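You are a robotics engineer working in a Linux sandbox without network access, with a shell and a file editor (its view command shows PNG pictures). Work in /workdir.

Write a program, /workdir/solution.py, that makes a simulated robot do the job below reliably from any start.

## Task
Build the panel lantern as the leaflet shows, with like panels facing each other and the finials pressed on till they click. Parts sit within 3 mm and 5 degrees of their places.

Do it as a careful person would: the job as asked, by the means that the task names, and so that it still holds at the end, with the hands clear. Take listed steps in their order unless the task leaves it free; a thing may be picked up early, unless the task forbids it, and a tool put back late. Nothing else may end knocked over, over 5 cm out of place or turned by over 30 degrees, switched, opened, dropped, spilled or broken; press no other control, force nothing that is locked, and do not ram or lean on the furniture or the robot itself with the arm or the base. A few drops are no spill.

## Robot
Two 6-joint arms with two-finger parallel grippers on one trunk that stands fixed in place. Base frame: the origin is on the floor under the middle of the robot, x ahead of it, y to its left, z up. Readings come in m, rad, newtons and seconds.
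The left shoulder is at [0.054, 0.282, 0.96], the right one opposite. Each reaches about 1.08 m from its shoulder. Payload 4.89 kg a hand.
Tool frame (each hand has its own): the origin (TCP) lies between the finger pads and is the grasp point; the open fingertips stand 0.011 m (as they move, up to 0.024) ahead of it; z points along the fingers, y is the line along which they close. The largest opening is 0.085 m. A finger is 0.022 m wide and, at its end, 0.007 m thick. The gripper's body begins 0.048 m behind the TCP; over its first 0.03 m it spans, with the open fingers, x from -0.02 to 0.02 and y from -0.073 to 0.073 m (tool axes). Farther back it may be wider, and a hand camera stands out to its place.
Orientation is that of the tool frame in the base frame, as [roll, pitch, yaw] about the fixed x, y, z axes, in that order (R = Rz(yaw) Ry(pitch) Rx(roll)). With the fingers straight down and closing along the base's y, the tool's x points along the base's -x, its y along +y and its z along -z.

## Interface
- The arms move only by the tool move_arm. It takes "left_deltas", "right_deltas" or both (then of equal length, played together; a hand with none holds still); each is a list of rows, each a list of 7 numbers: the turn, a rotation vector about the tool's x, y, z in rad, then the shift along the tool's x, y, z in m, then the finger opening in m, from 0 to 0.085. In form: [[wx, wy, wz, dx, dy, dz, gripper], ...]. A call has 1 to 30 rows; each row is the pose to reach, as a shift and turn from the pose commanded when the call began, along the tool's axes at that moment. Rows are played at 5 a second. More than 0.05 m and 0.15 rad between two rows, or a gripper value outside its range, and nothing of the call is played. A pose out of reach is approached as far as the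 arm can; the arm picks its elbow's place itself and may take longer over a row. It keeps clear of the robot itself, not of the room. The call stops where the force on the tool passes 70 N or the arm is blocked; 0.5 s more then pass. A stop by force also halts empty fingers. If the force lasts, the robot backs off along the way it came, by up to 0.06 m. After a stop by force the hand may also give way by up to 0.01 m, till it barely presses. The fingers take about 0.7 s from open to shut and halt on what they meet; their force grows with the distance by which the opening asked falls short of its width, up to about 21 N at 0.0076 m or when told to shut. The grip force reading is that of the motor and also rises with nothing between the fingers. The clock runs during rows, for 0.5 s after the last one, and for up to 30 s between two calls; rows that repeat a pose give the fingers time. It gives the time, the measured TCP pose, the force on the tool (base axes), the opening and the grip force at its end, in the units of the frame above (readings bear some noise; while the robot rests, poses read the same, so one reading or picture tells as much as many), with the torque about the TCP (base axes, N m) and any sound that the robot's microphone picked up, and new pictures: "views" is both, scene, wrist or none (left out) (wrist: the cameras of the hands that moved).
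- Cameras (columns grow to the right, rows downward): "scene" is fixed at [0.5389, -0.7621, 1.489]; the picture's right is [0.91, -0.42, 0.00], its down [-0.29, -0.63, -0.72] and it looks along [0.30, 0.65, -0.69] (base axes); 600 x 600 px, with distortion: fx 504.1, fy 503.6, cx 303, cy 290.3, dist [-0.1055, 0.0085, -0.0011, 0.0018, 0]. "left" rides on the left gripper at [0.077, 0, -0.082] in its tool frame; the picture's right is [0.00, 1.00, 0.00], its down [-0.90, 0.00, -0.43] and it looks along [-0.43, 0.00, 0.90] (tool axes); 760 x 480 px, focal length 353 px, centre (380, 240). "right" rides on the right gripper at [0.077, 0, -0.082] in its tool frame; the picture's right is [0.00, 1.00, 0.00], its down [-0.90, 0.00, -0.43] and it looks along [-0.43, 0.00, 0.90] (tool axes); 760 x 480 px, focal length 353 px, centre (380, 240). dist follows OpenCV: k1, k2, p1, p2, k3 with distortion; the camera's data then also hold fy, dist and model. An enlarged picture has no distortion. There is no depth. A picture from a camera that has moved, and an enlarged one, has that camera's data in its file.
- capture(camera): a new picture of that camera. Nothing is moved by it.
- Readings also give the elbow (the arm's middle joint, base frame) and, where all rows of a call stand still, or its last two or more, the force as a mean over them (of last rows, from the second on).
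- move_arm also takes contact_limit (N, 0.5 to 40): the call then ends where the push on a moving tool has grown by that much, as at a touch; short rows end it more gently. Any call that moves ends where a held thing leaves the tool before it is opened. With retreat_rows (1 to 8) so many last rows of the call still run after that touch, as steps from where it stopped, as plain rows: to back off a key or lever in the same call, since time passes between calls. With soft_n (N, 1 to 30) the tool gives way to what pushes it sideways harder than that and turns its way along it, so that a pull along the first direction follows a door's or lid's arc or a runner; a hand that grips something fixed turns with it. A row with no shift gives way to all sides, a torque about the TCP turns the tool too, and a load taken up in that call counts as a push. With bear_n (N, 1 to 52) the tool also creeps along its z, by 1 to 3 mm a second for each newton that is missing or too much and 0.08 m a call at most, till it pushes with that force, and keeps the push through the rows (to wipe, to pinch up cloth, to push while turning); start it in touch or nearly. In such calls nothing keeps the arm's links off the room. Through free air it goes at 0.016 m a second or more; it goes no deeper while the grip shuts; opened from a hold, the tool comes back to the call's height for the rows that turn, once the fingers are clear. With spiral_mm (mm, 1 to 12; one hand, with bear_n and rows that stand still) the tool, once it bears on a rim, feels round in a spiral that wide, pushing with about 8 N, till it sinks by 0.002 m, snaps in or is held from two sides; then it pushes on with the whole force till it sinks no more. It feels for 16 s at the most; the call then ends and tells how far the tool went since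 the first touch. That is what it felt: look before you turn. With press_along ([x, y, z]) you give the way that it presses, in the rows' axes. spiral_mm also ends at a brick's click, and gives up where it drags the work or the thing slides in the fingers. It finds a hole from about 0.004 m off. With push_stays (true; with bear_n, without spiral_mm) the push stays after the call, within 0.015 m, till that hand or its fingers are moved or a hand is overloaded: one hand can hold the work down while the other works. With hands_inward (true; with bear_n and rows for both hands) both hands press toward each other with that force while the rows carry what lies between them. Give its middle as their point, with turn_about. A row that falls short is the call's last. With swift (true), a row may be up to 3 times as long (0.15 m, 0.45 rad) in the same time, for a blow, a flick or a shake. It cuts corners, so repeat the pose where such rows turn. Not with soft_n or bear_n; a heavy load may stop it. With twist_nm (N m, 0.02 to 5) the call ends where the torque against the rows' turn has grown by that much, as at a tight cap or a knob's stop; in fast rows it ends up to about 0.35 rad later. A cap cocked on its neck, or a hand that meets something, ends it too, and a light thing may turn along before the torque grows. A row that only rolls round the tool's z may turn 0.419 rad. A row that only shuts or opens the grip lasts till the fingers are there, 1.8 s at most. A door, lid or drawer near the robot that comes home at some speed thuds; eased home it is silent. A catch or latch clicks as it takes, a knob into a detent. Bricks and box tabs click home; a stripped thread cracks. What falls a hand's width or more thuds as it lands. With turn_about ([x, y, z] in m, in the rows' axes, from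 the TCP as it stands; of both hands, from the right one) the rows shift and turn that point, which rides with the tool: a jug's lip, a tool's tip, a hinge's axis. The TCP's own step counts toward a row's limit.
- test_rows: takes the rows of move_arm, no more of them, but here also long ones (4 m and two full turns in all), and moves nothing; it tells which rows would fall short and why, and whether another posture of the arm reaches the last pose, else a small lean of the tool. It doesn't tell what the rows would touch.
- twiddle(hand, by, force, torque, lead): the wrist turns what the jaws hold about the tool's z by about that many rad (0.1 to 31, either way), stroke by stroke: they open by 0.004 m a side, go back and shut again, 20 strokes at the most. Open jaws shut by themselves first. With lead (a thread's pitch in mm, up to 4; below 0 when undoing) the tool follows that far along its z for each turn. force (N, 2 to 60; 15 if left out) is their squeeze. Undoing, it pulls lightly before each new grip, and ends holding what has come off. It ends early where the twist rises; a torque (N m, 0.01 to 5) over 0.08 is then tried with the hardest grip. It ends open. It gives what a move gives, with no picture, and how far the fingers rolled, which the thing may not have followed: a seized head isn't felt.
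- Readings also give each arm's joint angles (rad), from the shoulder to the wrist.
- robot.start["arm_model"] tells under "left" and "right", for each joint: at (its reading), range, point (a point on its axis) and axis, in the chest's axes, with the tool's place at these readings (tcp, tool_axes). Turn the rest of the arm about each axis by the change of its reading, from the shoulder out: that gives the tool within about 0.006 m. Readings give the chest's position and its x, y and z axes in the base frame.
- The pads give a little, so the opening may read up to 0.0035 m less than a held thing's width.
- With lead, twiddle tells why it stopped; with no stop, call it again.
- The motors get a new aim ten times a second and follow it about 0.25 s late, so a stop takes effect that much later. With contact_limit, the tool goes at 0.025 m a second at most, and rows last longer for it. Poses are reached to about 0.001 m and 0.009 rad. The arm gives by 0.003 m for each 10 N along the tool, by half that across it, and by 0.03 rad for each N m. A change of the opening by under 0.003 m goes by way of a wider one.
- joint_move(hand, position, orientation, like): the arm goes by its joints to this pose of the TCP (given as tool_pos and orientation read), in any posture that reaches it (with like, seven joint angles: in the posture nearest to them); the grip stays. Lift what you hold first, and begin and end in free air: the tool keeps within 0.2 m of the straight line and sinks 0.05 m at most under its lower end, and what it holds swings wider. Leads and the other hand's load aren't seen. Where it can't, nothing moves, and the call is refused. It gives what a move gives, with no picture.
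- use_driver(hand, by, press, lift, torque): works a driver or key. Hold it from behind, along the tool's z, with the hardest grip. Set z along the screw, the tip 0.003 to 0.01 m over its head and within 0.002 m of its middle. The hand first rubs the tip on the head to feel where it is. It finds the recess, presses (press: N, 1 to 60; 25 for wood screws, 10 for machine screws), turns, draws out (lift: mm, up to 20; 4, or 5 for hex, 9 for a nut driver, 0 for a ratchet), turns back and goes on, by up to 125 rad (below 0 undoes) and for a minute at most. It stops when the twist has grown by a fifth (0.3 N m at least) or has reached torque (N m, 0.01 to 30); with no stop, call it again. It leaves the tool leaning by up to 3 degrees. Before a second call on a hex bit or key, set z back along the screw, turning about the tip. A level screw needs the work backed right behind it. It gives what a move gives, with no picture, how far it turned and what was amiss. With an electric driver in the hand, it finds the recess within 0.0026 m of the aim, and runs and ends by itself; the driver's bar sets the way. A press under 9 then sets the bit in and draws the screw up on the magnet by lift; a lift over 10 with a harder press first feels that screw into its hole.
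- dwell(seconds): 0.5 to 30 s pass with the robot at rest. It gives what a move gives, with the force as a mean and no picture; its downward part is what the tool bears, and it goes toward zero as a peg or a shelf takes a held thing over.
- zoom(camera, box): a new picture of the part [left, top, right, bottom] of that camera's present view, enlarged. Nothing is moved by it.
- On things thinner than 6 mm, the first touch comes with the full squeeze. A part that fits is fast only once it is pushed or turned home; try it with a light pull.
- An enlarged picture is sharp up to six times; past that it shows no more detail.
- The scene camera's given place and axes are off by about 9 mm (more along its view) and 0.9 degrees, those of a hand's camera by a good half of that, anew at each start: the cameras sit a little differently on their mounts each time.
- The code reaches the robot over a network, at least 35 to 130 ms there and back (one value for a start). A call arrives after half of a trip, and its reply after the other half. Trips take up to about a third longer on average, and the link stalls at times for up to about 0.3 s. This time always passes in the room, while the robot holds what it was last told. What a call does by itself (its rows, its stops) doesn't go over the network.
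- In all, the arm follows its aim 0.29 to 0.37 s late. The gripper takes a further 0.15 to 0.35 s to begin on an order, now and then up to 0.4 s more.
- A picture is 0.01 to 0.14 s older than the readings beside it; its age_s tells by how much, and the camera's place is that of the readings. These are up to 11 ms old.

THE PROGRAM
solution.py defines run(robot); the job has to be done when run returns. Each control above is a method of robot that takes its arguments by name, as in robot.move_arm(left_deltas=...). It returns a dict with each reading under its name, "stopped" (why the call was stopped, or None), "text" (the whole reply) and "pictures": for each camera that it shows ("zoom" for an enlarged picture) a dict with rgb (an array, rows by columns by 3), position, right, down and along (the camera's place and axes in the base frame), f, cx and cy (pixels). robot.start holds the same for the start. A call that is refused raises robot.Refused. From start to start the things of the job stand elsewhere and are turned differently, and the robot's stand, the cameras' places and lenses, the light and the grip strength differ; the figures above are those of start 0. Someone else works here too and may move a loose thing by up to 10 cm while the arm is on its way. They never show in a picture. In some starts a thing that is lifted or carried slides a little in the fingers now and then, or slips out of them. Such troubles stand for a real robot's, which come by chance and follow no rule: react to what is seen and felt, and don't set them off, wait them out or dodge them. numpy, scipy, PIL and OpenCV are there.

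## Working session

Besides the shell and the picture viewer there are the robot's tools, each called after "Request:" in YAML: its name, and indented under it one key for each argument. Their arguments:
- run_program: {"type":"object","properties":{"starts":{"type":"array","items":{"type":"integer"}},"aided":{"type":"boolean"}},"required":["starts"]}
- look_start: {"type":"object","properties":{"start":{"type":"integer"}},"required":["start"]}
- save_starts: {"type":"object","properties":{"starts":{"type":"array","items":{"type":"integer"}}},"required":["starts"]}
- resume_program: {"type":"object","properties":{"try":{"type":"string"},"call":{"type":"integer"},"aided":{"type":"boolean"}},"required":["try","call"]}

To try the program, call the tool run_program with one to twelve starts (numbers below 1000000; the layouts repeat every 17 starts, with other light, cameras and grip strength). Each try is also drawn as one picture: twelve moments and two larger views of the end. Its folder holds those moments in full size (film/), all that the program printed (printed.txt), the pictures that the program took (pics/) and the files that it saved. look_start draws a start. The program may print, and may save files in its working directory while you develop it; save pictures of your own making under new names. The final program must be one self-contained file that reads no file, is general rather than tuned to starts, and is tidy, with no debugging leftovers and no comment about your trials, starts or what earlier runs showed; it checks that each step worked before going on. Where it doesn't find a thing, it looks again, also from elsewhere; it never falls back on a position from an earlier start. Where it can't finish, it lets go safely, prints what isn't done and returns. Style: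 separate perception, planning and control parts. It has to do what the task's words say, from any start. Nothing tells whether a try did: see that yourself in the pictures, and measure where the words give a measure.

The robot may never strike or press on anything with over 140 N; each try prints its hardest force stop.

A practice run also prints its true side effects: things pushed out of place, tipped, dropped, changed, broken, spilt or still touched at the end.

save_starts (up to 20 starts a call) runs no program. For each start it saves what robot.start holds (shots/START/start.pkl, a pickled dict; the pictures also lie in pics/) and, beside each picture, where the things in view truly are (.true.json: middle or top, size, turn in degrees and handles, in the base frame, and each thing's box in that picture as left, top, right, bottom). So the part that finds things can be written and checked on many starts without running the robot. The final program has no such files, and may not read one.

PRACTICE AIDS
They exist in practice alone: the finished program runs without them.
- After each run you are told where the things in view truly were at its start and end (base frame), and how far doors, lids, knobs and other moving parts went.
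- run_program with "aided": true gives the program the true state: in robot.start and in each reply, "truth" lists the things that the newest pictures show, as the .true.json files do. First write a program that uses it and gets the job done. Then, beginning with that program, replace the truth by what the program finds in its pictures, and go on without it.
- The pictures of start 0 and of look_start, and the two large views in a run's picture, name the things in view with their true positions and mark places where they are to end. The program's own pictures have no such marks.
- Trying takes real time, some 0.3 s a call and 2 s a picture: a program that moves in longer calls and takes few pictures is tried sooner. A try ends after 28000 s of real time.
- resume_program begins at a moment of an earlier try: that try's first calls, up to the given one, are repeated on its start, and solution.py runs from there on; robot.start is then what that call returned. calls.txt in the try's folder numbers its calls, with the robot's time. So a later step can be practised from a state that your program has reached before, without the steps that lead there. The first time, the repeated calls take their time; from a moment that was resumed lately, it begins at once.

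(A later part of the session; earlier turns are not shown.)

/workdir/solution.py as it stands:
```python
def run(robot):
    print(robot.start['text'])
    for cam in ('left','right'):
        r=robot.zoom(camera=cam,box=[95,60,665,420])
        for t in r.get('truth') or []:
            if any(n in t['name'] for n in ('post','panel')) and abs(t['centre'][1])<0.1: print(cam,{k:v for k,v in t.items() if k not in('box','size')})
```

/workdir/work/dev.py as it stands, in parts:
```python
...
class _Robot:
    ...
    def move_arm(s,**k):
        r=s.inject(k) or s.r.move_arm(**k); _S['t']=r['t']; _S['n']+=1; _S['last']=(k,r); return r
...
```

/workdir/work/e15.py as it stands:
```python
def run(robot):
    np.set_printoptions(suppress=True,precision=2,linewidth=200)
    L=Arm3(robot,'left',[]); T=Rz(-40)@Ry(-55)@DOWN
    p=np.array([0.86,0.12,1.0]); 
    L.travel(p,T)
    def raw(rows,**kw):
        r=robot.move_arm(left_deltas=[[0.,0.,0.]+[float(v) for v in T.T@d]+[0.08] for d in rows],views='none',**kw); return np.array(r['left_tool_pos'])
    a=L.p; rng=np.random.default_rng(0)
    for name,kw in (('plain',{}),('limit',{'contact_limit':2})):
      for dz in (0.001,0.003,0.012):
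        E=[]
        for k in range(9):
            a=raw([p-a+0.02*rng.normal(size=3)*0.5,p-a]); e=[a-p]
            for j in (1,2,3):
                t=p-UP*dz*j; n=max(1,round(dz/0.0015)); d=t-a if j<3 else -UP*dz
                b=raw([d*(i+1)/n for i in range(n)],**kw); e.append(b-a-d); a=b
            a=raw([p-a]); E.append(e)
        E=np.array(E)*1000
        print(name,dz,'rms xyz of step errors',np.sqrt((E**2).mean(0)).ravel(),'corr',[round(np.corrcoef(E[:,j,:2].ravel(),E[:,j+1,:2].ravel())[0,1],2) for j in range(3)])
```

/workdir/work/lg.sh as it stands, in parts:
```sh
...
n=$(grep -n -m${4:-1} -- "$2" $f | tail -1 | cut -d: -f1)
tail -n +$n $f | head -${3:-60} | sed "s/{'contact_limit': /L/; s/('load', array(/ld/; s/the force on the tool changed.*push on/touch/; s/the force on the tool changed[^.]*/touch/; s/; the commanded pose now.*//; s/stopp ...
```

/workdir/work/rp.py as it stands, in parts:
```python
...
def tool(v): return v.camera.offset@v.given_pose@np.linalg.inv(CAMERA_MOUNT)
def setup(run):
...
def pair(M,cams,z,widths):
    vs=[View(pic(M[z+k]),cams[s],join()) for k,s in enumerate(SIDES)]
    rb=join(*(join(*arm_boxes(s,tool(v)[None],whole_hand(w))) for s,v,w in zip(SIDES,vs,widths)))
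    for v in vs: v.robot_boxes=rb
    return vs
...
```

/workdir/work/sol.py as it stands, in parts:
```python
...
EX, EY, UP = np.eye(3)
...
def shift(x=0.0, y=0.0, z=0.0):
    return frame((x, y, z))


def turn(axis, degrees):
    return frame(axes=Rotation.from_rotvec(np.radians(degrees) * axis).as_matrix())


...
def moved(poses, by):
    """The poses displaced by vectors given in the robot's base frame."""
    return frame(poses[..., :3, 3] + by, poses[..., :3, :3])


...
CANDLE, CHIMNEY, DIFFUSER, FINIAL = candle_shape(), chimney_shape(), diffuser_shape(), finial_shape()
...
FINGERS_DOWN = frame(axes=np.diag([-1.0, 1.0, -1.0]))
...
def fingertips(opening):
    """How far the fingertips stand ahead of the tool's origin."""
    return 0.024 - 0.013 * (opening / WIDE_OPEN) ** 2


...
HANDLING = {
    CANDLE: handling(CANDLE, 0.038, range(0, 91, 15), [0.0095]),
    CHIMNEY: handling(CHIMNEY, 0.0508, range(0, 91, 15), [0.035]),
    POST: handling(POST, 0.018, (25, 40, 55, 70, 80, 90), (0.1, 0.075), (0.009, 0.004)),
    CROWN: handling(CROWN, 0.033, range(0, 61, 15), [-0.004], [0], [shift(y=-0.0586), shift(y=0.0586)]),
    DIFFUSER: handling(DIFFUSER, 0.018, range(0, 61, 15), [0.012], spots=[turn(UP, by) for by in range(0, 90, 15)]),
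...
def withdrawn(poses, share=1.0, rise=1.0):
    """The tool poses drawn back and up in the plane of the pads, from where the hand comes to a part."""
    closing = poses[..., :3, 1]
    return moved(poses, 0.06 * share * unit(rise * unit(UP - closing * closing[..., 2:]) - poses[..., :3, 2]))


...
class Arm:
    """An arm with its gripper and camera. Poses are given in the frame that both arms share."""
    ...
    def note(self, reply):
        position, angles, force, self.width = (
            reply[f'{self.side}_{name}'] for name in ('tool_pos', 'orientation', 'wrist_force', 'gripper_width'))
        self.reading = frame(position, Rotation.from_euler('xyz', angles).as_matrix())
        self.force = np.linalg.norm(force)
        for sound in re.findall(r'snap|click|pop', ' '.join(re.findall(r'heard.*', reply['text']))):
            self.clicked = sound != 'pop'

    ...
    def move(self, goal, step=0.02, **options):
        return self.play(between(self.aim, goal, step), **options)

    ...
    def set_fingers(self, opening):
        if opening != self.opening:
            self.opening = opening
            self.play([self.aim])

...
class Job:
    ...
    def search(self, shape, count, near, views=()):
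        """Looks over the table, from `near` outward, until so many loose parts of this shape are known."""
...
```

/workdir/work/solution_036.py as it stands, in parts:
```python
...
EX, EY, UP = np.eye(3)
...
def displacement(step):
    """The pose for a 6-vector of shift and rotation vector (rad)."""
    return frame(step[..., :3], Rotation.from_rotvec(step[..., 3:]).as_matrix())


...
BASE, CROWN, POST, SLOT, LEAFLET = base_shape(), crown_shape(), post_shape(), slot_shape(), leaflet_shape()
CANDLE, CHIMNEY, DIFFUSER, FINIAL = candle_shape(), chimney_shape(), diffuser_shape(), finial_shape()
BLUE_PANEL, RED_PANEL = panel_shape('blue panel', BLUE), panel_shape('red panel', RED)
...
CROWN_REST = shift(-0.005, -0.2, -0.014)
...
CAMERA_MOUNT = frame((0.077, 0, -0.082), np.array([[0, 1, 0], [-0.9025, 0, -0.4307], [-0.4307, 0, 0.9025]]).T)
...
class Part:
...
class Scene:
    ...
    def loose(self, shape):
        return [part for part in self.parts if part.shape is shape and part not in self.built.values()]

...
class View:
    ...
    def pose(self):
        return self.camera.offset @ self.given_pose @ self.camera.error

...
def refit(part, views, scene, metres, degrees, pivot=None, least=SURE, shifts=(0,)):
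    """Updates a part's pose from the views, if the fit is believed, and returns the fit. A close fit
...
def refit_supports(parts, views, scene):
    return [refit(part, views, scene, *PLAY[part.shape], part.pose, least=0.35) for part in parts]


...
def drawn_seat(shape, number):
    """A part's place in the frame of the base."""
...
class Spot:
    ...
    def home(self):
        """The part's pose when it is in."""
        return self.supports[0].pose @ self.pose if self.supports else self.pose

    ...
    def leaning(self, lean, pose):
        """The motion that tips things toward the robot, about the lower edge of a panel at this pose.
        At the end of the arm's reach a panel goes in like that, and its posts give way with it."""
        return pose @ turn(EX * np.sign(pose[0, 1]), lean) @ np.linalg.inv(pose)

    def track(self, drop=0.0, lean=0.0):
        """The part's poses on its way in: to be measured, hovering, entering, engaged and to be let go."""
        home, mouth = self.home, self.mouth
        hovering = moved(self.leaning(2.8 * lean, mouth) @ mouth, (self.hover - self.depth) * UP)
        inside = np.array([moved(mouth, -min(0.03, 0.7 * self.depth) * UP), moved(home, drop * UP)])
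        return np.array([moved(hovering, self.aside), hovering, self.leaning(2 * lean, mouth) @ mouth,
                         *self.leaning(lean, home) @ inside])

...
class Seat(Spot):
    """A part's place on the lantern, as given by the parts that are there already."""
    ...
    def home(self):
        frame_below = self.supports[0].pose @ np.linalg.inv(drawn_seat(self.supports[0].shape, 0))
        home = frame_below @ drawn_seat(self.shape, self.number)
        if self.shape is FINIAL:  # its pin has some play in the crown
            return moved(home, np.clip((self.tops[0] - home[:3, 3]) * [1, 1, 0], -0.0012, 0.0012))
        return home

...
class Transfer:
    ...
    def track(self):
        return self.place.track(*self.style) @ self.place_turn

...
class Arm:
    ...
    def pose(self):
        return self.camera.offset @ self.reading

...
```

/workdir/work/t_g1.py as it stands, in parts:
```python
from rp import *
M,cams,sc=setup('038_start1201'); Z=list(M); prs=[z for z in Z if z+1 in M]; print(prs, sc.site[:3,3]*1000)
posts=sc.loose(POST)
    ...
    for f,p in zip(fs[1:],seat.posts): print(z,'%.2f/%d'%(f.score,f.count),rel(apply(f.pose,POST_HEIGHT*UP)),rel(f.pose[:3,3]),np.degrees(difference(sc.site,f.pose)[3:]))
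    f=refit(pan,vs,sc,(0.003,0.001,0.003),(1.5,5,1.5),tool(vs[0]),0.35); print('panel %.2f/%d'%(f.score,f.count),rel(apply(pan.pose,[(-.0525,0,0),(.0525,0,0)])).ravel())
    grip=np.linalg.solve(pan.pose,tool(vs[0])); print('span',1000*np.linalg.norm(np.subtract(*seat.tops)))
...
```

```bash
cd /workdir; cp work/solution_036.py solution.py; cd work; cat > t_g2.py <<'E'
from rp import *
rng=np.random.default_rng(0)
for trial in range(10):
    M,cams,sc=setup('038_start1201'); Z=list(M); prs=[z for z in Z if z+1 in M]
    posts=sc.loose(POST); sc.parts.append(Part(CHIMNEY,sc.site.copy())); sc.parts.append(Part(CROWN,sc.site@CROWN_REST))
    rel=lambda p:(p-sc.site[:3,3])*1000
    for k in range(4):
        p=posts[3-k]; p.pose=sc.base.pose@drawn_seat(POST,k); sc.built[POST,k]=p
    sc.base.pose=sc.base.pose@displacement(rng.normal(size=6)*[3e-4,3e-4,2e-4,0,0,.002])
    seat=Seat(sc,BLUE_PANEL,0); pan=sc.loose(RED_PANEL)[2]; pan.shape=BLUE_PANEL; lean=2.5 if trial%2 else 2.8
    for z,idx in ((178,0),(184,3)):
        vs=pair(M,cams,z,(0.002,0.085))
        if trial==0: print('raw',(vs[0].given_pose@np.linalg.inv(CAMERA_MOUNT))[:3,3]*1000)
        pan.pose=seat.track(0.03,3.2)[idx] if idx==0 else tool(vs[0])@np.linalg.inv(grip)
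        if idx==3:
            for p in seat.posts: p.pose=seat.leaning(lean,seat.home)@p.pose
        fs=refit_supports(seat.supports,vs,sc)
        f=refit(pan,vs,sc,(0.0013, 0.0005, 0.0013), (0.7, 1.5, 1),tool(vs[0]),0.35,[-l*UP for l in (0.002, 0.01, 0.018, 0.026)])
        if f.score<.45: f=refit(pan,vs,sc,(0.003,0.001,0.003),(1.5,5,1.5),tool(vs[0]),0.35)
        print(z,'base %.2f/%d'%(fs[0].score,fs[0].count),rel(sc.base.pose[:3,3]),'home',rel(seat.home[:3,3]),'panel %.2f/%d'%(f.score,f.count),rel(pan.pose[:3,3]),'span %.1f'%(1000*np.linalg.norm(np.subtract(*seat.tops))),end=' | ')
        grip=np.linalg.solve(pan.pose,tool(vs[0]))
    print()
E
python3 t_g2.py; ls ../runs/*/log.txt | wc -l; grep -h "fit [0-9]* base" ../runs/03[2-5]*/log.txt | head -3
```

```text
raw [ 943.1   52.  1012.1]
178 base 0.79/21 [-1.7  1.5 -0.2] home [56.3  1.2 -0.2] panel 0.64/199 [ 38.7   0.7 148.1] span 114.7 | raw [967.3  51.8 953.8]
184 base 0.77/41 [-1.1  3.3  1.6] home [56.9  3.   1.6] panel 0.65/190 [53.2 -1.  89.8] span 116.2 | 
178 base 0.80/21 [-1.6  1.5 -0.4] home [56.4  1.1 -0.4] panel 0.65/199 [ 38.7   0.7 148.1] span 114.7 | 184 base 0.76/41 [-1.1  3.3  1.6] home [56.9  3.1  1.6] panel 0.66/190 [53.2 -1.  89.8] span 117.9 | 
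178 base 0.81/20 [-1.8  1.3 -0.6] home [56.2  1.  -0.5] panel 0.65/199 [ 38.7   0.7 148.1] span 114.7 | 184 base 0.79/40 [-1.1  3.2  1.6] home [56.9  3.   1.6] panel 0.65/190 [53.2 -1.  89.8] span 116.3 | 
178 base 0.80/21 [-1.7  1.5 -0.3] home [56.3  1.3 -0.3] panel 0.65/199 [ 38.7   0.7 148.1] span 114.7 | 184 base 0.76/41 [-1.1  3.3  1.6] home [56.9  3.1  1.6] panel 0.66/190 [53.2 -1.  89.8] span 117.9 | 
178 base 0.79/21 [-1.7  1.4 -0.5] home [56.3  1.1 -0.4] panel 0.65/199 [ 38.7   0.7 148.1] span 114.7 | 184 base 0.78/41 [-1.1  3.3  1.6] home [56.9  3.   1.6] panel 0.65/190 [53.2 -1.  89.8] span 116.1 | 
178 base 0.80/21 [-1.8  1.4 -0.4] home [56.2  1.1 -0.4] panel 0.65/199 [ 38.7   0.7 148.1] span 114.7 | 184 base 0.78/41 [-1.1  3.3  1.6] home [56.9  3.1  1.6] panel 0.66/190 [53.2 -1.  89.8] span 117.9 | 
178 base 0.79/21 [-1.8  1.5 -0.2] home [56.2  1.4 -0.2] panel 0.64/199 [ 38.6   0.7 148.1] span 114.7 | 184 base 0.76/41 [-1.1  3.4  1.6] home [56.9  3.1  1.6] panel 0.65/190 [53.2 -1.  89.8] span 116.2 | 
178 base 0.79/21 [-1.7  1.6 -0.2] home [56.3  1.4 -0.2] panel 0.64/199 [ 38.6   0.7 148.1] span 114.7 | 184 base 0.78/41 [-1.1  3.3  1.6] home [56.9  3.1  1.6] panel 0.66/190 [53.2 -1.  89.8] span 117.8 | 
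178 base 0.75/24 [-1.6  1.6 -0.2] home [56.4  1.3 -0.2] panel 0.64/199 [ 38.7   0.7 148.1] span 114.7 | 184 base 0.76/41 [-1.1  3.3  1.6] home [56.9  3.1  1.6] panel 0.65/190 [53.2 -1.  89.8] span 116.2 | 
178 base 0.80/21 [-1.8  1.5 -0.3] home [56.2  1.1 -0.2] panel 0.64/199 [ 38.7   0.7 148.1] span 114.7 | 184 base 0.76/41 [-1.1  3.3  1.6] home [56.9  3.1  1.6] panel 0.66/190 [53.2 -1.  89.8] span 117.8 | 
78
 103.7      fit 96 base [10, 11] 0.84/167 mid [0.  0.2 4. ] d0 [0.  0.2 0. ] dR [-0.  0. -0.] tilt0.0 
 103.7      fit 97 base [10, 11] 0.84/167 mid [0.  0.2 4. ] d0 [0.  0.2 0. ] dR [-0.1  0.  -0.1] tilt0.1 
 118.2    fit 103 base [12, 13] 0.85/130 mid [-0.2  0.1  4. ] d0 [-0.2 -0.1 -0. ] dR [ 0.   0.  -0.2] tilt0.0 
```

```bash
cd /workdir/work; cat > t_b.py <<'E'
import re,glob,numpy as np
np.set_printoptions(suppress=True,precision=2,linewidth=200)
for name,ref in (('base',(0,0,4)),('crown',(0,0,125))):
    R=[]
    for f in sorted(glob.glob('../runs/0[23]*/log.txt')):
        for l in open(f):
            m=re.search(r'fit \d+ '+name+r' \[(.*?)\] ([\d.]+)/(\d+) mid \[(.*?)\] d0 \[(.*?)\]',l)
            if m and float(m[2])>0.35:
                mid=np.array(m[4].split(),float)-ref
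                if abs(mid[2])<8: R.append((int(m[3]),np.hypot(*mid[:2]),abs(mid[2]),np.hypot(*np.array(m[5].split(),float)[:2])))
    R=np.array(R); print(name,len(R))
    for a,b in zip((0,20,40,60,80,100,130,170),(20,40,60,80,100,130,170,999)):
        s=R[(R[:,0]>=a)&(R[:,0]<b)]
        if len(s): print(a,b,len(s),'xy',np.percentile(s[:,1],[50,90,99,100]),'z',np.percentile(s[:,2],[50,90,99]),'step',np.percentile(s[:,3],[50,90,99,100]))
E
python3 t_b.py; grep -h -o "heard.*" ../runs/0[23]*/log.txt | sed 's/[0-9.]\+/N/g' | sort | uniq -c | sort -rn | head -20; grep -l "pop" ../runs/0[23]*/log.txt
```

```text
base 2754
0 20 373 xy [0.41 0.85 2.35 4.39] z [0.2  0.58 1.1 ] step [0.22 0.67 1.89 3.1 ]
20 40 468 xy [0.41 0.91 1.65 5.7 ] z [0.2 0.6 0.9] step [0.32 0.83 1.98 5.79]
40 60 301 xy [0.4  0.64 1.53 1.82] z [0.3 0.8 1.5] step [0.22 0.57 1.39 2.35]
60 80 210 xy [0.41 0.85 1.3  1.8 ] z [0.3 0.8 1.1] step [0.3  0.71 1.16 1.3 ]
80 100 238 xy [0.4  0.91 1.57 1.92] z [0.2  0.6  0.96] step [0.32 0.83 1.54 1.9 ]
100 130 317 xy [0.36 0.72 1.33 1.63] z [0.2 0.5 0.9] step [0.32 0.72 1.27 1.33]
130 170 396 xy [0.32 0.6  1.08 1.75] z [0.2 0.6 1. ] step [0.22 0.54 1.32 4.16]
170 999 451 xy [0.32 0.72 1.69 1.8 ] z [0.2  0.6  1.25] step [0.28 0.71 1.22 1.46]
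crown 924
20 40 91 xy [0.85 1.41 2.5  2.69] z [0.3 0.7 1. ] step [0.36 0.85 1.39 1.39]
40 60 143 xy [0.82 1.42 1.77 2.28] z [0.2  0.68 1.  ] step [0.22 0.7  1.19 1.43]
60 80 191 xy [0.76 1.57 3.05 3.92] z [0.3  0.9  2.42] step [0.36 0.82 2.88 3.58]
80 100 65 xy [0.92 1.56 2.71 2.73] z [0.2  0.96 1.34] step [0.71 1.46 2.08 2.2 ]
100 130 20 xy [0.87 1.25 2.01 2.15] z [0.4  1.52 1.86] step [0.47 0.96 1.12 1.12]
130 170 76 xy [0.64 1.08 1.8  1.94] z [0.2  0.45 0.75] step [0.57 1.16 2.01 2.91]
170 999 338 xy [0.72 1.28 1.82 3.36] z [0.2 0.5 0.8] step [0.45 1.12 1.77 4.44]
    142 heard: snap
      8 heard: thud
      6 heard: snap stops so far: N
      2 heard: pop
      1 heard: thud, thud, thud
      1 heard: thud stops so far: N
../runs/033_start310/log.txt
../runs/034_start323/log.txt
```

```bash
cd /workdir/work; cat > t_b2.py <<'E'
import re,glob,numpy as np,collections
np.set_printoptions(suppress=True,precision=1,linewidth=200)
R=collections.defaultdict(list); S=[]; F=[]
for f in sorted(glob.glob('../runs/0[23]*/log.txt')):
    step=None; L=open(f).read().split('\n'); last=None
    for i,l in enumerate(L):
        m=re.search(r'> install (.*) \d',l)
        if m: step=m[1].split()[-1]
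        m=re.search(r'fit \d+ (base|crown|post) \[(.*?)\] ([\d.]+)/(\d+) mid \[(.*?)\] d0 \[(.*?)\]',l)
        if m and float(m[3])>0.35: R[m[1],step].append((int(m[4]),np.hypot(*np.array(m[5].split(),float)[:2]) if m[1]!='post' else np.hypot(*np.array(m[6].split(),float)[:2])))
        m=re.search(r'rows \[(.*?)\] e',l)
        if m:
            p=np.array(m[1].split(),float)
            if step=='panel' and '> send_home' in L[i-1] and 'spot' not in L[i-1]: S.append((*abs(p-last)[:2],'(0, 0)' in L[i-1]))
            last=p
for k in sorted(R,key=str):
    a=np.array(R[k]); print(k,len(a),'count',np.percentile(a[:,0],[1,10,50,90]),'xy',np.percentile(a[:,1],[50,90,99,100]))
S=np.array(S)
for v in (1,0): s=S[S[:,2]==v]; print(len(s),np.percentile(s[:,:2],[50,90,99,100],axis=0).T)
E
python3 t_b2.py; for r in 033_start310 034_start323; do n=$(grep -n "heard: pop" ../runs/$r/log.txt | head -1 | cut -d: -f1); sed -n "$((n-22)),$((n+3))p" ../runs/$r/log.txt | grep -v view | sed "s/{'contact_limit': /L/; s/('load', array(/ld/; s/; the commanded pose now[^h]*//; s/stopped in row/row/; s/  */ /g; s/the force on the tool changed.*push on/touch/" | cut -c1-210; echo; done
```

```text
('base', 'candle') 228 count [ 47.   90.7 132.  174. ] xy [0.2 0.6 1.1 1.2]
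('base', 'chimney') 298 count [115. 145. 193. 328.] xy [0.3 0.7 1.8 1.8]
('base', 'crown') 158 count [12.6 17.  24.  86. ] xy [0.4 1.1 2.3 5.7]
('base', 'panel') 1118 count [  6.   12.   31.  103.3] xy [0.4 0.8 1.8 4.9]
('base', 'post') 952 count [ 43.  56. 108. 191.] xy [0.4 0.7 1.4 1.9]
('crown', 'crown') 380 count [206.  220.9 405.5 491.1] xy [  1.6 200.2 200.7 201. ]
('crown', 'diffuser') 148 count [220.3 247.  266.5 283. ] xy [0.8 1.4 1.9 1.9]
('crown', 'finial') 658 count [ 29.   35.   67.  198.8] xy [0.8 1.4 2.6 3.9]
('post', 'chimney') 16 count [234.6 258.5 334.  343.5] xy [0.7 1.1 1.1 1.1]
('post', 'crown') 348 count [ 42.   61.1 115.5 189.3] xy [0.4 1.  1.6 1.9]
('post', 'finial') 212 count [ 7.  36.1 50.  84. ] xy [0.1 0.7 1.9 2.4]
('post', 'panel') 1686 count [ 74.  117.5 175.  328.5] xy [0.4 1.  1.7 8.3]
('post', 'post') 2680 count [ 71.  127.  278.  717.6] xy [ 0.6  2.   9.2 35.3]
99 [[0.5 1.3 2.  2. ]
 [0.5 1.2 1.7 1.7]]
22 [[0.8 2.7 3.  3. ]
 [0.5 1.2 1.8 1.9]]
1469.0 > install finial 1
1469.0 > inspect finial@[ 58. 57. 144.] t2
1471.2 #536 r 2 rows [ 35.8 -68.4 233.5] e [-0.2 -0.4 -0.1] 0.26 F [ 0.2 -0.8 0.3] w85.3 sl95 
1475.4 #538 r 14 rows [-43.3 57.7 262.9] e [-1. -0.3 -0.3] 0.15 F [ 1.2 -0.9 -0.4] w85.3 sl160 
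1475.4 fit 509 finial [152, 153] 0.81/98 mid [ 57.7 57.6 143.9] d0 [ 0.1 0.1 -0. ] dR [-0.5 0.2 -0. ] tilt1.1 TRUE-fit [-0.2 0.1 0.3] t0
1475.4 fit 510 finial [152, 153] 0.82/98 mid [ 57.7 57.6 143.8] d0 [ 0. -0. -0.1] dR [-1.1 0.5 -0. ] tilt0.8 TRUE-fit [-0.2 0. 0.3] t0
1475.4 fit 511 finial [152, 153] 0.82/98 mid [ 57.7 57.6 143.9] d0 [ 0. -0. -8.] dR [-1.1 0.4 0. ] tilt0.9 TRUE-fit [-0.2 0.1 0.3] t0
1475.4 fit 512 finial [152, 153] 0.28/97 mid [ 57.4 57.6 156.8] d0 [-0. 0. -3.1] dR [-0.9 -0.9 -0. ] tilt2.1 TRUE-fit [ 0.1 0. -12.6] t0
1475.4 fit 513 finial [152, 153] 0.13/98 mid [ 57.1 57.5 162.6] d0 [-0.3 0.1 -5.3] dR [-0.3 -1. -0. ] tilt2.3 TRUE-fit [ 0.4 0.1 -18.4] t0
1475.4 fit 514 finial [152, 153] 0.07/97 mid [ 55.3 52.9 175.3] d0 [-2.6 -5. -0.6] dR [-2.2 1.1 -0.1] tilt1.3 TRUE-fit [ 2.2 4.8 -31.1] t0
1475.4 < inspect True
1475.4 > carry_out finial@[ 58. 58. 144.] t1 right t30 c0.6 (0, 0)
1475.4 > pick finial@[ 58. 58. 144.] t1 right t30 c0.6 (0, 0)
1479.1 #540 r 1 rows [-43.3 57.7 262.9] e [-0.6 -0.2 -0.2] 0.11 F [-0.2 0.7 0.1] w37.5 sl160 
1483.4 #541 r 16 rows [ 35.8 51.8 217.5] e [ 0.7 0.6 -0.3] 0.29 F [ 0.2 -0.5 0.1] w37.5 sl90 
1483.4 fit 515 finial [154] 0.82/48 mid [ 57.6 57.4 143.8] d0 [-0.1 -0.2 -0.1] dR [-0. -0. -0.] tilt1.1 TRUE-fit [-0. 0.2 0.4] t0
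1483.4 fit 516 finial [154] 0.84/48 mid [ 57.7 57.4 143.6] d0 [ 0.1 -0.1 -0.3] dR [-0. -0.1 -0. ] tilt1.2 TRUE-fit [-0.2 0.2 0.6] t0
1487.4 #543 r 14 rows [ 49.6 54.7 159.3] e [-0.8 -0.7 -0.6] 0.21 F [ 0. -0.7 -0.5] w37.5 sl89 L4} 
1489.4 #544 r 1 rows [ 49.6 54.7 159.3] e [-0.5 -0.4 -0.4] 0.21 F [-1. 0.7 -0.2] w19.6 sl89 
1492.4 #545 r 10 rows [ 50.6 55.5 198.3] e [0.5 0.4 0.6] 0.21 F [ 1. 0.5 -0.1] w19.6 sl80 L10} ld[ 58.9, 57.8, 170.4])) heard: pop
1492.4 > insert finial@[ 59. 58. 183.] t1 right t30 c0.6 (0, 0)
1493.8 #546 r 2 rows [ 48.2 53.2 191.3] e [-0.3 -0.9 0.2] 0.24 F [ 0.2 0.7 -0.1] w19.6 sl84 ld[ 55.5, 57.3, 163.3])) 
1496.0 #547 l 2 rows [ 37.8 215.7 285.9] e [-0.1 1.2 0.5] 0.21 F [-0.3 0. 0.2] w85.3 sl73 

1031.7 fit 426 crown [112, 113] 0.75/82 mid [ -0.4 0.2 125.4] d0 [-0.4 1. 0.5] dR [-0. 0.5 -0.4] tilt0.4 TRUE-fit [-0. -1.1 1.6] t0
1031.7 fit 427 post [112, 113] 0.75/23 mid [ 57.9 -58.4 60.9] d0 [-0. -0. 0.1] dR [ 0.2 -0. -0. ] tilt0.3 TRUE-fit [0.7 0.4 2.1] t0
1031.7 fit 428 post [112, 113] 0.75/23 mid [ 57.9 -58.6 60.8] d0 [ 0. -0. 0.1] dR [ 0.3 -0. -0. ] tilt0.4 TRUE-fit [0.6 0.6 2.1] t0
1031.7 fit 429 finial [112, 113] 0.58/71 mid [ 60.1 57.4 176.9] d0 [0.2 1.1 0.2] dR [ 0.2 -0.2 0.1] tilt0.4 TRUE-fit [ 0.5 -0.3 1. ] t0
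1031.7 fit 430 finial [112, 113] 0.64/72 mid [ 60.4 57.9 176.9] d0 [0.7 1.7 2.2] dR [ 0.7 -1. 0. ] tilt1.3 TRUE-fit [ 0.1 -0.8 1. ] t0
1031.7 fit 431 finial [112, 113] 0.63/73 mid [ 60.3 57.7 177. ] d0 [ 0.5 1.2 10.2] dR [-0.7 -0.7 0.3] tilt0.9 TRUE-fit [ 0.3 -0.6 1. ] t0
1031.7 fit 432 finial [112, 113] 0.17/83 mid [ 60.4 55.6 162.1] d0 [ 0.5 -0.9 3.3] dR [-0.8 -0.2 0.1] tilt0.7 TRUE-fit [ 0.2 1.4 15.9] t0
1031.7 fit 433 finial [112, 113] 0.08/96 mid [ 59.5 56.4 149.6] d0 [-0.5 0. -1.1] dR [ 0. 0.2 -0.1] tilt0.2 TRUE-fit [ 1. 0.6 28.3] t0
1033.8 #398 l 1 rows [ 54.4 64.1 190. ] e [1.1 0.6 0.2] 0.35 F [-0.1 0.3 0. ] w19.4 sl48 ld[ 59.4, 57. , 164.1])) 
1035.0 #399 l 1 rows [ 53.3 63.5 190.4] e [-0. -0. 0.6] 0.35 F [ 0.6 -0.6 0.2] w19.4 sl49 ld[ 58.3, 56.4, 164.5])) 
1035.0 > feel_in left
1038.1 #400 l 13 rows [ 52.5 63. 168.6] e [-0.8 -0.5 3.8] 0.35 F [-0.4 0.1 -0.2] w19.4 sl53 L2} ld[ 57.5, 55.9, 142.7])) row 12 (left hand): touchhe row's line, as far along as the tool got
1038.1 ruled out [-0.7 -0.6 0.8]
1039.4 #401 l 1 rows [ 52.3 63. 171.3] e [-1. -0.5 -0.3] 0.24 F [-0.3 1.2 -0.1] w19.4 sl52 ld[ 57.2, 56. , 145.4])) 
1041.8 #402 l 7 rows [ 53. 63.1 164.8] e [-0.6 -0.6 -0. ] 0.22 F [0.5 0.6 0.5] w19.4 sl52 L2} ld[ 57.9, 56.1, 138.9])) 
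1043.6 #403 l 4 rows [ 53.2 63.3 159.4] e [-0.4 -0.4 -0. ] 0.22 F [-0.3 0.6 0.7] w19.4 sl53 L3} ld[ 58.1, 56.3, 133.5])) 
1043.6 < feel_in True
1043.6 > in_grooves left finial@[ 58. 56. 146.] t0 left t45 c1.0 (0, 0)
1043.6 < in_grooves True
1043.6 > send_home left finial@[ 58. 56. 146.] t0 left t45 c1.0 (0, 0)
1045.4 #404 l 8 rows [ 53.8 64.4 157.2] e [0.6 1. 5.4] 0.32 F [ 0.7 1.1 -0.3] w19.4 sl53 L3} ld[ 58.8, 57.4, 131.3])) row 6 (left hand): touchhe row's line, as far along as the tool got heard: snap
1045.4 < send_home True
1047.0 #405 l 1 rows [ 53.1 63.5 157.2] e [-0.4 -0.4 0. ] 0.21 F [-0.3 0.4 -0.2] w38.2 sl54 heard: pop
1049.7 #406 l 8 rows [ 42.8 84. 213.7] e [-0.5 -0.4 1.1] 0.21 F [-0.6 0.8 -0.7] w38.2 sl60 
1049.7 ! carry_out Mishap('the finial has come loose again')
1049.7 ! install Mishap('the finial has come loose again')
```

```bash
cd /workdir; cat > solution.py <<'E'
import numpy as np,re
from scipy.spatial.transform import Rotation
def run(robot):
    s=robot.start; side=min(('left','right'),key=lambda k:s[k+'_gripper_width'])
    R=Rotation.from_euler('xyz',s[side+'_orientation']).as_matrix()
    def show(tag,r):
        print(tag,side,r[side+'_tool_pos'],r[side+'_wrist_force'],r[side+'_gripper_width'],re.findall('heard.*',r['text']),(r.get('stopped') or '')[:40])
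    def truth():
        r=robot.capture(camera='scene')
        print('   ',[(t['name'][-6:],t['centre'],t['tilt']) for t in r['truth'] if t['centre'][2]>0.83 and 'panel' not in t['name']])
    def go(tag,dz,w,n=2,**k):
        show(tag,robot.move_arm(**{side+'_deltas':[[0,0,0,*(R[2]*dz*(i+1)/n),w] for i in range(n)]},views='none',**k))
    show('start',s); truth()
    go('wait',0,0.038,5); go('shut',0,0); truth(); go('press',-0.004,0,4,contact_limit=3); go('press',-0.005,0,5,contact_limit=6); truth(); go('open',0,0.038); go('wait',0,0.038,5); truth()
    go('shut',0,0); go('pull',0.004,0,4); truth()
E
```

```text
(no output)
```

Request:
resume_program:
  try: "038_start1211"
  call: 392
  aided: true

```text
start 1211: the program ran to its end; ended at 847 s after 13 calls; force stops 0; side effects: none; picture: runs/040_start1211/film.png
truly, at the start (base frame, m): battery candle middle [0.637, -0.429, 0.761], turned 65.0 degrees; opal chimney middle [0.749, -0.536, 0.777], turned 26.0 degrees; grooved post middle [0.719, 0.2, 0.835], turned -90.0 degrees; grooved post middle [0.784, 0.2, 0.835], turned -90.0 degrees; grooved post middle [0.849, 0.2, 0.835], turned -90.0 degrees; grooved post middle [0.914, 0.2, 0.835], turned -90.0 degrees; fabric panel middle [0.85, 0.09, 0.811], turned -90.0 degrees; fabric panel middle [0.718, 0.09, 0.812], turned -90.0 degrees; fabric panel middle [0.915, 0.09, 0.811], turned -90.0 degrees; fabric panel middle [0.785, 0.09, 0.811], turned -90.0 degrees; crown frame middle [0.864, -0.3, 0.769], turned -90.0 degrees; opal diffuser middle [0.896, -0.452, 0.765], turned 91.0 degrees; finial middle [0.709, -0.148, 0.764], turned 1.0 degrees; finial middle [0.732, -0.417, 0.764], turned -59.0 degrees; finial middle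 [0.718, -0.023, 0.764], turned -2.0 degrees; finial middle [0.68, -0.207, 0.764], turned 42.0 degrees
truly, at the end (base frame, m): grooved post middle [0.927, -0.159, 0.839], turned -90.0 degrees; grooved post middle [0.927, -0.043, 0.839], turned -89.0 degrees; grooved post middle [0.811, -0.158, 0.839], turned -180.0 degrees; grooved post middle [0.811, -0.043, 0.839], turned 180.0 degrees; fabric panel middle [0.927, -0.1, 0.837], turned -90.0 degrees; fabric panel middle [0.87, -0.159, 0.837], turned 180.0 degrees; fabric panel middle [0.811, -0.101, 0.837], turned -90.0 degrees; fabric panel middle [0.869, -0.043, 0.837], turned 0.0 degrees; crown frame middle [0.869, -0.1, 0.903], turned -90.0 degrees; opal diffuser middle [0.869, -0.101, 0.916], turned 90.0 degrees; finial middle [0.812, -0.043, 0.921], turned -2.0 degrees; finial middle [0.732, -0.417, 0.764], turned -59.0 degrees; finial middle [0.927, -0.043, 0.921], turned -17.0 degrees; finial middle [0.68, -0.207, 0.764], turned 42.0 degrees; lantern base middle [0.869, -0.1, 0.769], turned -90.0 degrees; lantern board middle [0.819, -0.1, 0.757], turned -90.0 degrees
start right [0.7559, -0.062, 1.0639] [0.7, 0.2, -0.8] 0.0377 [] 
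    [('d post', [0.927, -0.159, 0.839], 0), ('d post', [0.927, -0.043, 0.839], 0), ('d post', [0.811, -0.158, 0.839], 0), ('d post', [0.811, -0.043, 0.839], 0), (' frame', [0.869, -0.1, 0.903], 0), ('ffuser', [0.869, -0.101, 0.916], 0), ('finial', [0.812, -0.043, 0.921], 0), ('finial', [0.927, -0.043, 0.921], 0)]
wait right [0.7558, -0.0619, 1.0642] [0.2, -0.3, -0.5] 0.0377 [] 
shut right [0.7558, -0.0619, 1.0642] [-0.1, 0.1, 0.0] 0.0 [] 
    [('d post', [0.927, -0.159, 0.839], 0), ('d post', [0.927, -0.043, 0.839], 0), ('d post', [0.811, -0.158, 0.839], 0), ('d post', [0.811, -0.043, 0.839], 0), (' frame', [0.869, -0.1, 0.903], 0), ('ffuser', [0.869, -0.101, 0.916], 0), ('finial', [0.812, -0.043, 0.921], 0), ('finial', [0.927, -0.043, 0.921], 0)]
press right [0.7563, -0.0615, 1.0612] [0.0, 0.2, 0.3] 0.0 [] 
press right [0.7563, -0.0614, 1.056] [0.2, 0.1, -0.6] 0.0 [] 
    [('d post', [0.927, -0.159, 0.839], 0), ('d post', [0.927, -0.043, 0.839], 0), ('d post', [0.811, -0.158, 0.839], 0), ('d post', [0.811, -0.043, 0.839], 0), (' frame', [0.869, -0.1, 0.903], 0), ('ffuser', [0.869, -0.101, 0.916], 0), ('finial', [0.812, -0.043, 0.921], 0), ('finial', [0.927, -0.043, 0.921], 0)]
open right [0.7563, -0.0614, 1.0559] [0.0, 0.1, 0.0] 0.0378 [] 
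wait right [0.7563, -0.0614, 1.0559] [-0.9, -0.5, 0.3] 0.0378 [] 
    [('d post', [0.927, -0.159, 0.839], 0), ('d post', [0.927, -0.043, 0.839], 0), ('d post', [0.811, -0.158, 0.839], 0), ('d post', [0.811, -0.043, 0.839], 0), (' frame', [0.869, -0.1, 0.903], 0), ('ffuser', [0.869, -0.101, 0.916], 0), ('finial', [0.812, -0.043, 0.921], 0), ('finial', [0.927, -0.043, 0.921], 0)]
shut right [0.7563, -0.0614, 1.0559] [-1.2, 0.3, 0.4] 0.0001 [] 
pull right [0.7562, -0.0615, 1.0598] [0.0, 0.1, -0.3] 0.0001 [] 
    [('d post', [0.927, -0.159, 0.839], 0), ('d post', [0.927, -0.043, 0.839], 0), ('d post', [0.811, -0.158, 0.839], 0), ('d post', [0.811, -0.043, 0.839], 0), (' frame', [0.869, -0.1, 0.903], 0), ('ffuser', [0.869, -0.101, 0.916], 0), ('finial', [0.812, -0.043, 0.921], 0), ('finial', [0.927, -0.043, 0.921], 0)]
```

```bash
cd /workdir; cat work/sol.py > solution.py; cat >> solution.py <<'E'

def run(robot):
    arm=Arm(robot,'right'); note=arm.note
    def n(r):
        note(r); print(tag,r['right_tool_pos'],r['right_wrist_force'],r['right_gripper_width'],re.findall('heard.*',r['text']),(r.get('stopped') or '')[:20])
    arm.note=n
    def truth():
        r=robot.capture(camera='scene')
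        print('   ',[(t['name'][-6:],t['centre'],t['tilt']) for t in r['truth'] if t['centre'][2]>0.83 and abs(t['centre'][0]-.811)<.01 and abs(t['centre'][1]+.043)<.01])
    how=HANDLING[FINIAL]; g=shift(0.8115,-0.043,0.908)@shift(z=0.0155)@turn(EY,-22)@FINGERS_DOWN@shift(z=0.009-fingertips(0.02))
    tag='go'; arm.move(withdrawn(g),0.01); arm.move(g,0.004,contact_limit=4); truth()
    tag='shut'; arm.set_fingers(0); truth()
    for f in (3,6,12):
        tag='press%d'%f; arm.move(moved(g,-0.001*(1+f)*UP),0.001,contact_limit=f)
    tag='ease'; arm.move(g,0.001); tag='open'; arm.set_fingers(0.038); truth()
    tag='shut'; arm.set_fingers(0)
    for h in (2,4,7):
        tag='pull%d'%h; arm.move(moved(g,0.001*h*UP),0.001); truth()
    for f in (3,6,12):
        tag='press%d'%f; arm.move(moved(g,-0.001*(1+f)*UP),0.001,contact_limit=f)
    tag='open'; arm.set_fingers(0.038); truth()
E
```

```text
(no output)
```

Request:
resume_program:
  try: "038_start1211"
  call: 392
  aided: true

```text
start 1211: the program crashed; ended at 833 s after 0 calls; force stops 0; side effects: none; picture: runs/041_start1211/film.png
truly, at the start (base frame, m): battery candle middle [0.637, -0.429, 0.761], turned 65.0 degrees; opal chimney middle [0.749, -0.536, 0.777], turned 26.0 degrees; grooved post middle [0.719, 0.2, 0.835], turned -90.0 degrees; grooved post middle [0.784, 0.2, 0.835], turned -90.0 degrees; grooved post middle [0.849, 0.2, 0.835], turned -90.0 degrees; grooved post middle [0.914, 0.2, 0.835], turned -90.0 degrees; fabric panel middle [0.85, 0.09, 0.811], turned -90.0 degrees; fabric panel middle [0.718, 0.09, 0.812], turned -90.0 degrees; fabric panel middle [0.915, 0.09, 0.811], turned -90.0 degrees; fabric panel middle [0.785, 0.09, 0.811], turned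 -90.0 degrees; crown frame middle [0.864, -0.3, 0.769], turned -90.0 degrees; opal diffuser middle [0.896, -0.452, 0.765], turned 91.0 degrees; finial middle [0.709, -0.148, 0.764], turned 1.0 degrees; finial middle [0.732, -0.417, 0.764], turned -59.0 degrees; finial middle [0.718, -0.023, 0.764], turned -2.0 degrees; finial middle [0.68, -0.207, 0.764], turned 42.0 degrees
truly, at the end (base frame, m): grooved post middle [0.927, -0.159, 0.839], turned -90.0 degrees; grooved post middle [0.811, -0.158, 0.839], turned -180.0 degrees; grooved post middle [0.811, -0.043, 0.839], turned 180.0 degrees; fabric panel middle [0.87, -0.159, 0.837], turned 180.0 degrees; fabric panel middle [0.811, -0.101, 0.837], turned -90.0 degrees; fabric panel middle [0.869, -0.043, 0.837], turned 0.0 degrees; crown frame middle [0.869, -0.1, 0.903], turned -90.0 degrees; opal diffuser middle [0.869, -0.101, 0.916], turned 90.0 degrees; finial middle [0.812, -0.043, 0.921], turned -2.0 degrees; finial middle [0.732, -0.417, 0.764], turned -59.0 degrees; finial middle [0.927, -0.043, 0.921], turned -17.0 degrees; finial middle [0.68, -0.207, 0.764], turned 42.0 degrees; lantern base middle [0.869, -0.1, 0.769], turned -90.0 degrees; lantern board middle [0.819, -0.1, 0.757], turned -90.0 degrees
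Traceback (most recent call last):
  File "solution.py", line 2206, in run
    arm=Arm(robot,'right'); note=arm.note
  File "solution.py", line 1553, in __init__
    self.plain_picture = robot.start['pictures'][side]
                         ~~~~~~~~~~~~~~~~~~~~~~~^^^^^^
KeyError: 'right'
```

```bash
cd /workdir; sed -i "s/^    arm=Arm(robot,'right'); note=arm.note/    robot.start['pictures']={'right':None}; arm=Arm(robot,'right'); arm.opening=0.038; note=arm.note/" solution.py
```

```text
(no output)
```

Request:
resume_program:
  try: "038_start1211"
  call: 392
  aided: true

```text
start 1211: the program ran to its end; ended at 866 s after 23 calls; force stops 0; side effects: none; picture: runs/042_start1211/film.png
truly, at the start (base frame, m): battery candle middle [0.637, -0.429, 0.761], turned 65.0 degrees; opal chimney middle [0.749, -0.536, 0.777], turned 26.0 degrees; grooved post middle [0.719, 0.2, 0.835], turned -90.0 degrees; grooved post middle [0.784, 0.2, 0.835], turned -90.0 degrees; grooved post middle [0.849, 0.2, 0.835], turned -90.0 degrees; grooved post middle [0.914, 0.2, 0.835], turned -90.0 degrees; fabric panel middle [0.85, 0.09, 0.811], turned -90.0 degrees; fabric panel middle [0.718, 0.09, 0.812], turned -90.0 degrees; fabric panel middle [0.915, 0.09, 0.811], turned -90.0 degrees; fabric panel middle [0.785, 0.09, 0.811], turned -90.0 degrees; crown frame middle [0.864, -0.3, 0.769], turned -90.0 degrees; opal diffuser middle [0.896, -0.452, 0.765], turned 91.0 degrees; finial middle [0.709, -0.148, 0.764], turned 1.0 degrees; finial middle [0.732, -0.417, 0.764], turned -59.0 degrees; finial middle [0.718, -0.023, 0.764], turned -2.0 degrees; finial middle [0.68, -0.207, 0.764], turned 42.0 degrees
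truly, at the end (base frame, m): grooved post middle [0.927, -0.159, 0.839], turned -90.0 degrees; grooved post middle [0.811, -0.158, 0.839], turned 180.0 degrees; grooved post middle [0.811, -0.043, 0.839], turned 180.0 degrees; fabric panel middle [0.87, -0.159, 0.837], turned 180.0 degrees; fabric panel middle [0.811, -0.101, 0.837], turned -90.0 degrees; fabric panel middle [0.87, -0.043, 0.837], turned 0.0 degrees; crown frame middle [0.869, -0.101, 0.903], turned -90.0 degrees; opal diffuser middle [0.869, -0.101, 0.915], turned 90.0 degrees; finial middle [0.811, -0.043, 0.921], turned -2.0 degrees; finial middle [0.732, -0.417, 0.764], turned -59.0 degrees; finial middle [0.927, -0.042, 0.921], turned -17.0 degrees; finial middle [0.68, -0.207, 0.764], turned 42.0 degrees; lantern base middle [0.869, -0.1, 0.769], turned -90.0 degrees; lantern board middle [0.819, -0.1, 0.757], turned -90.0 degrees; lantern leaflet middle [1.135, -0.234, 0.873], turned -108.0 degrees
go [0.7949, -0.0429, 0.9962] [0.2, -0.3, -0.5] 0.0377 [] 
go [0.8063, -0.0429, 0.9376] [0.2, -0.4, -0.1] 0.0377 [] 
    [('d post', [0.811, -0.043, 0.839], 0), ('finial', [0.812, -0.043, 0.921], 0)]
shut [0.8063, -0.0429, 0.9378] [0.0, 0.3, 0.4] 0.0196 ['heard: snap'] 
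    [('d post', [0.811, -0.043, 0.839], 0), ('finial', [0.812, -0.043, 0.921], 0)]
press3 [0.8061, -0.0428, 0.9378] [-0.1, 0.3, 0.8] 0.0196 [] stopped in row 4 (ri
press6 [0.806, -0.0427, 0.9377] [-0.3, 0.1, 1.1] 0.0196 [] stopped in row 6 (ri
press12 [0.8062, -0.0428, 0.9377] [0.4, 0.4, 1.2] 0.0196 [] stopped in row 10 (r
ease [0.8056, -0.0432, 0.9376] [1.0, 0.1, 2.8] 0.0196 [] 
open [0.8057, -0.0433, 0.9367] [0.9, -0.4, 0.4] 0.0383 [] 
    [('d post', [0.811, -0.043, 0.839], 0), ('finial', [0.811, -0.043, 0.921], 0)]
shut [0.8057, -0.0433, 0.9368] [0.1, 0.4, 0.6] 0.0197 [] 
pull2 [0.8058, -0.0431, 0.9378] [-0.1, -0.4, -1.3] 0.0197 [] 
    [('d post', [0.811, -0.043, 0.84], 0), ('finial', [0.811, -0.043, 0.922], 0)]
pull4 [0.806, -0.0433, 0.9402] [-0.7, 0.6, -0.7] 0.0197 [] 
    [('d post', [0.811, -0.043, 0.842], 0), ('finial', [0.812, -0.043, 0.924], 0)]
pull7 [0.8061, -0.0431, 0.9442] [-0.2, -0.4, -0.7] 0.0197 ['heard: pop'] 
    [('d post', [0.811, -0.043, 0.839], 0), ('finial', [0.812, -0.043, 0.928], 0)]
press3 [0.8056, -0.043, 0.9369] [-0.9, 0.1, 0.1] 0.0197 ['heard: snap'] stopped in row 11 (r
press6 [0.8055, -0.0429, 0.9369] [-0.1, 1.5, 1.2] 0.0197 [] stopped in row 6 (ri
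press12 [0.8062, -0.0431, 0.9369] [-0.7, 0.9, 1.0] 0.0197 [] stopped in row 10 (r
open [0.8072, -0.0436, 0.9368] [-0.4, 0.3, -0.1] 0.0381 [] 
    [('d post', [0.811, -0.043, 0.839], 0), ('finial', [0.811, -0.043, 0.921], 0)]
```

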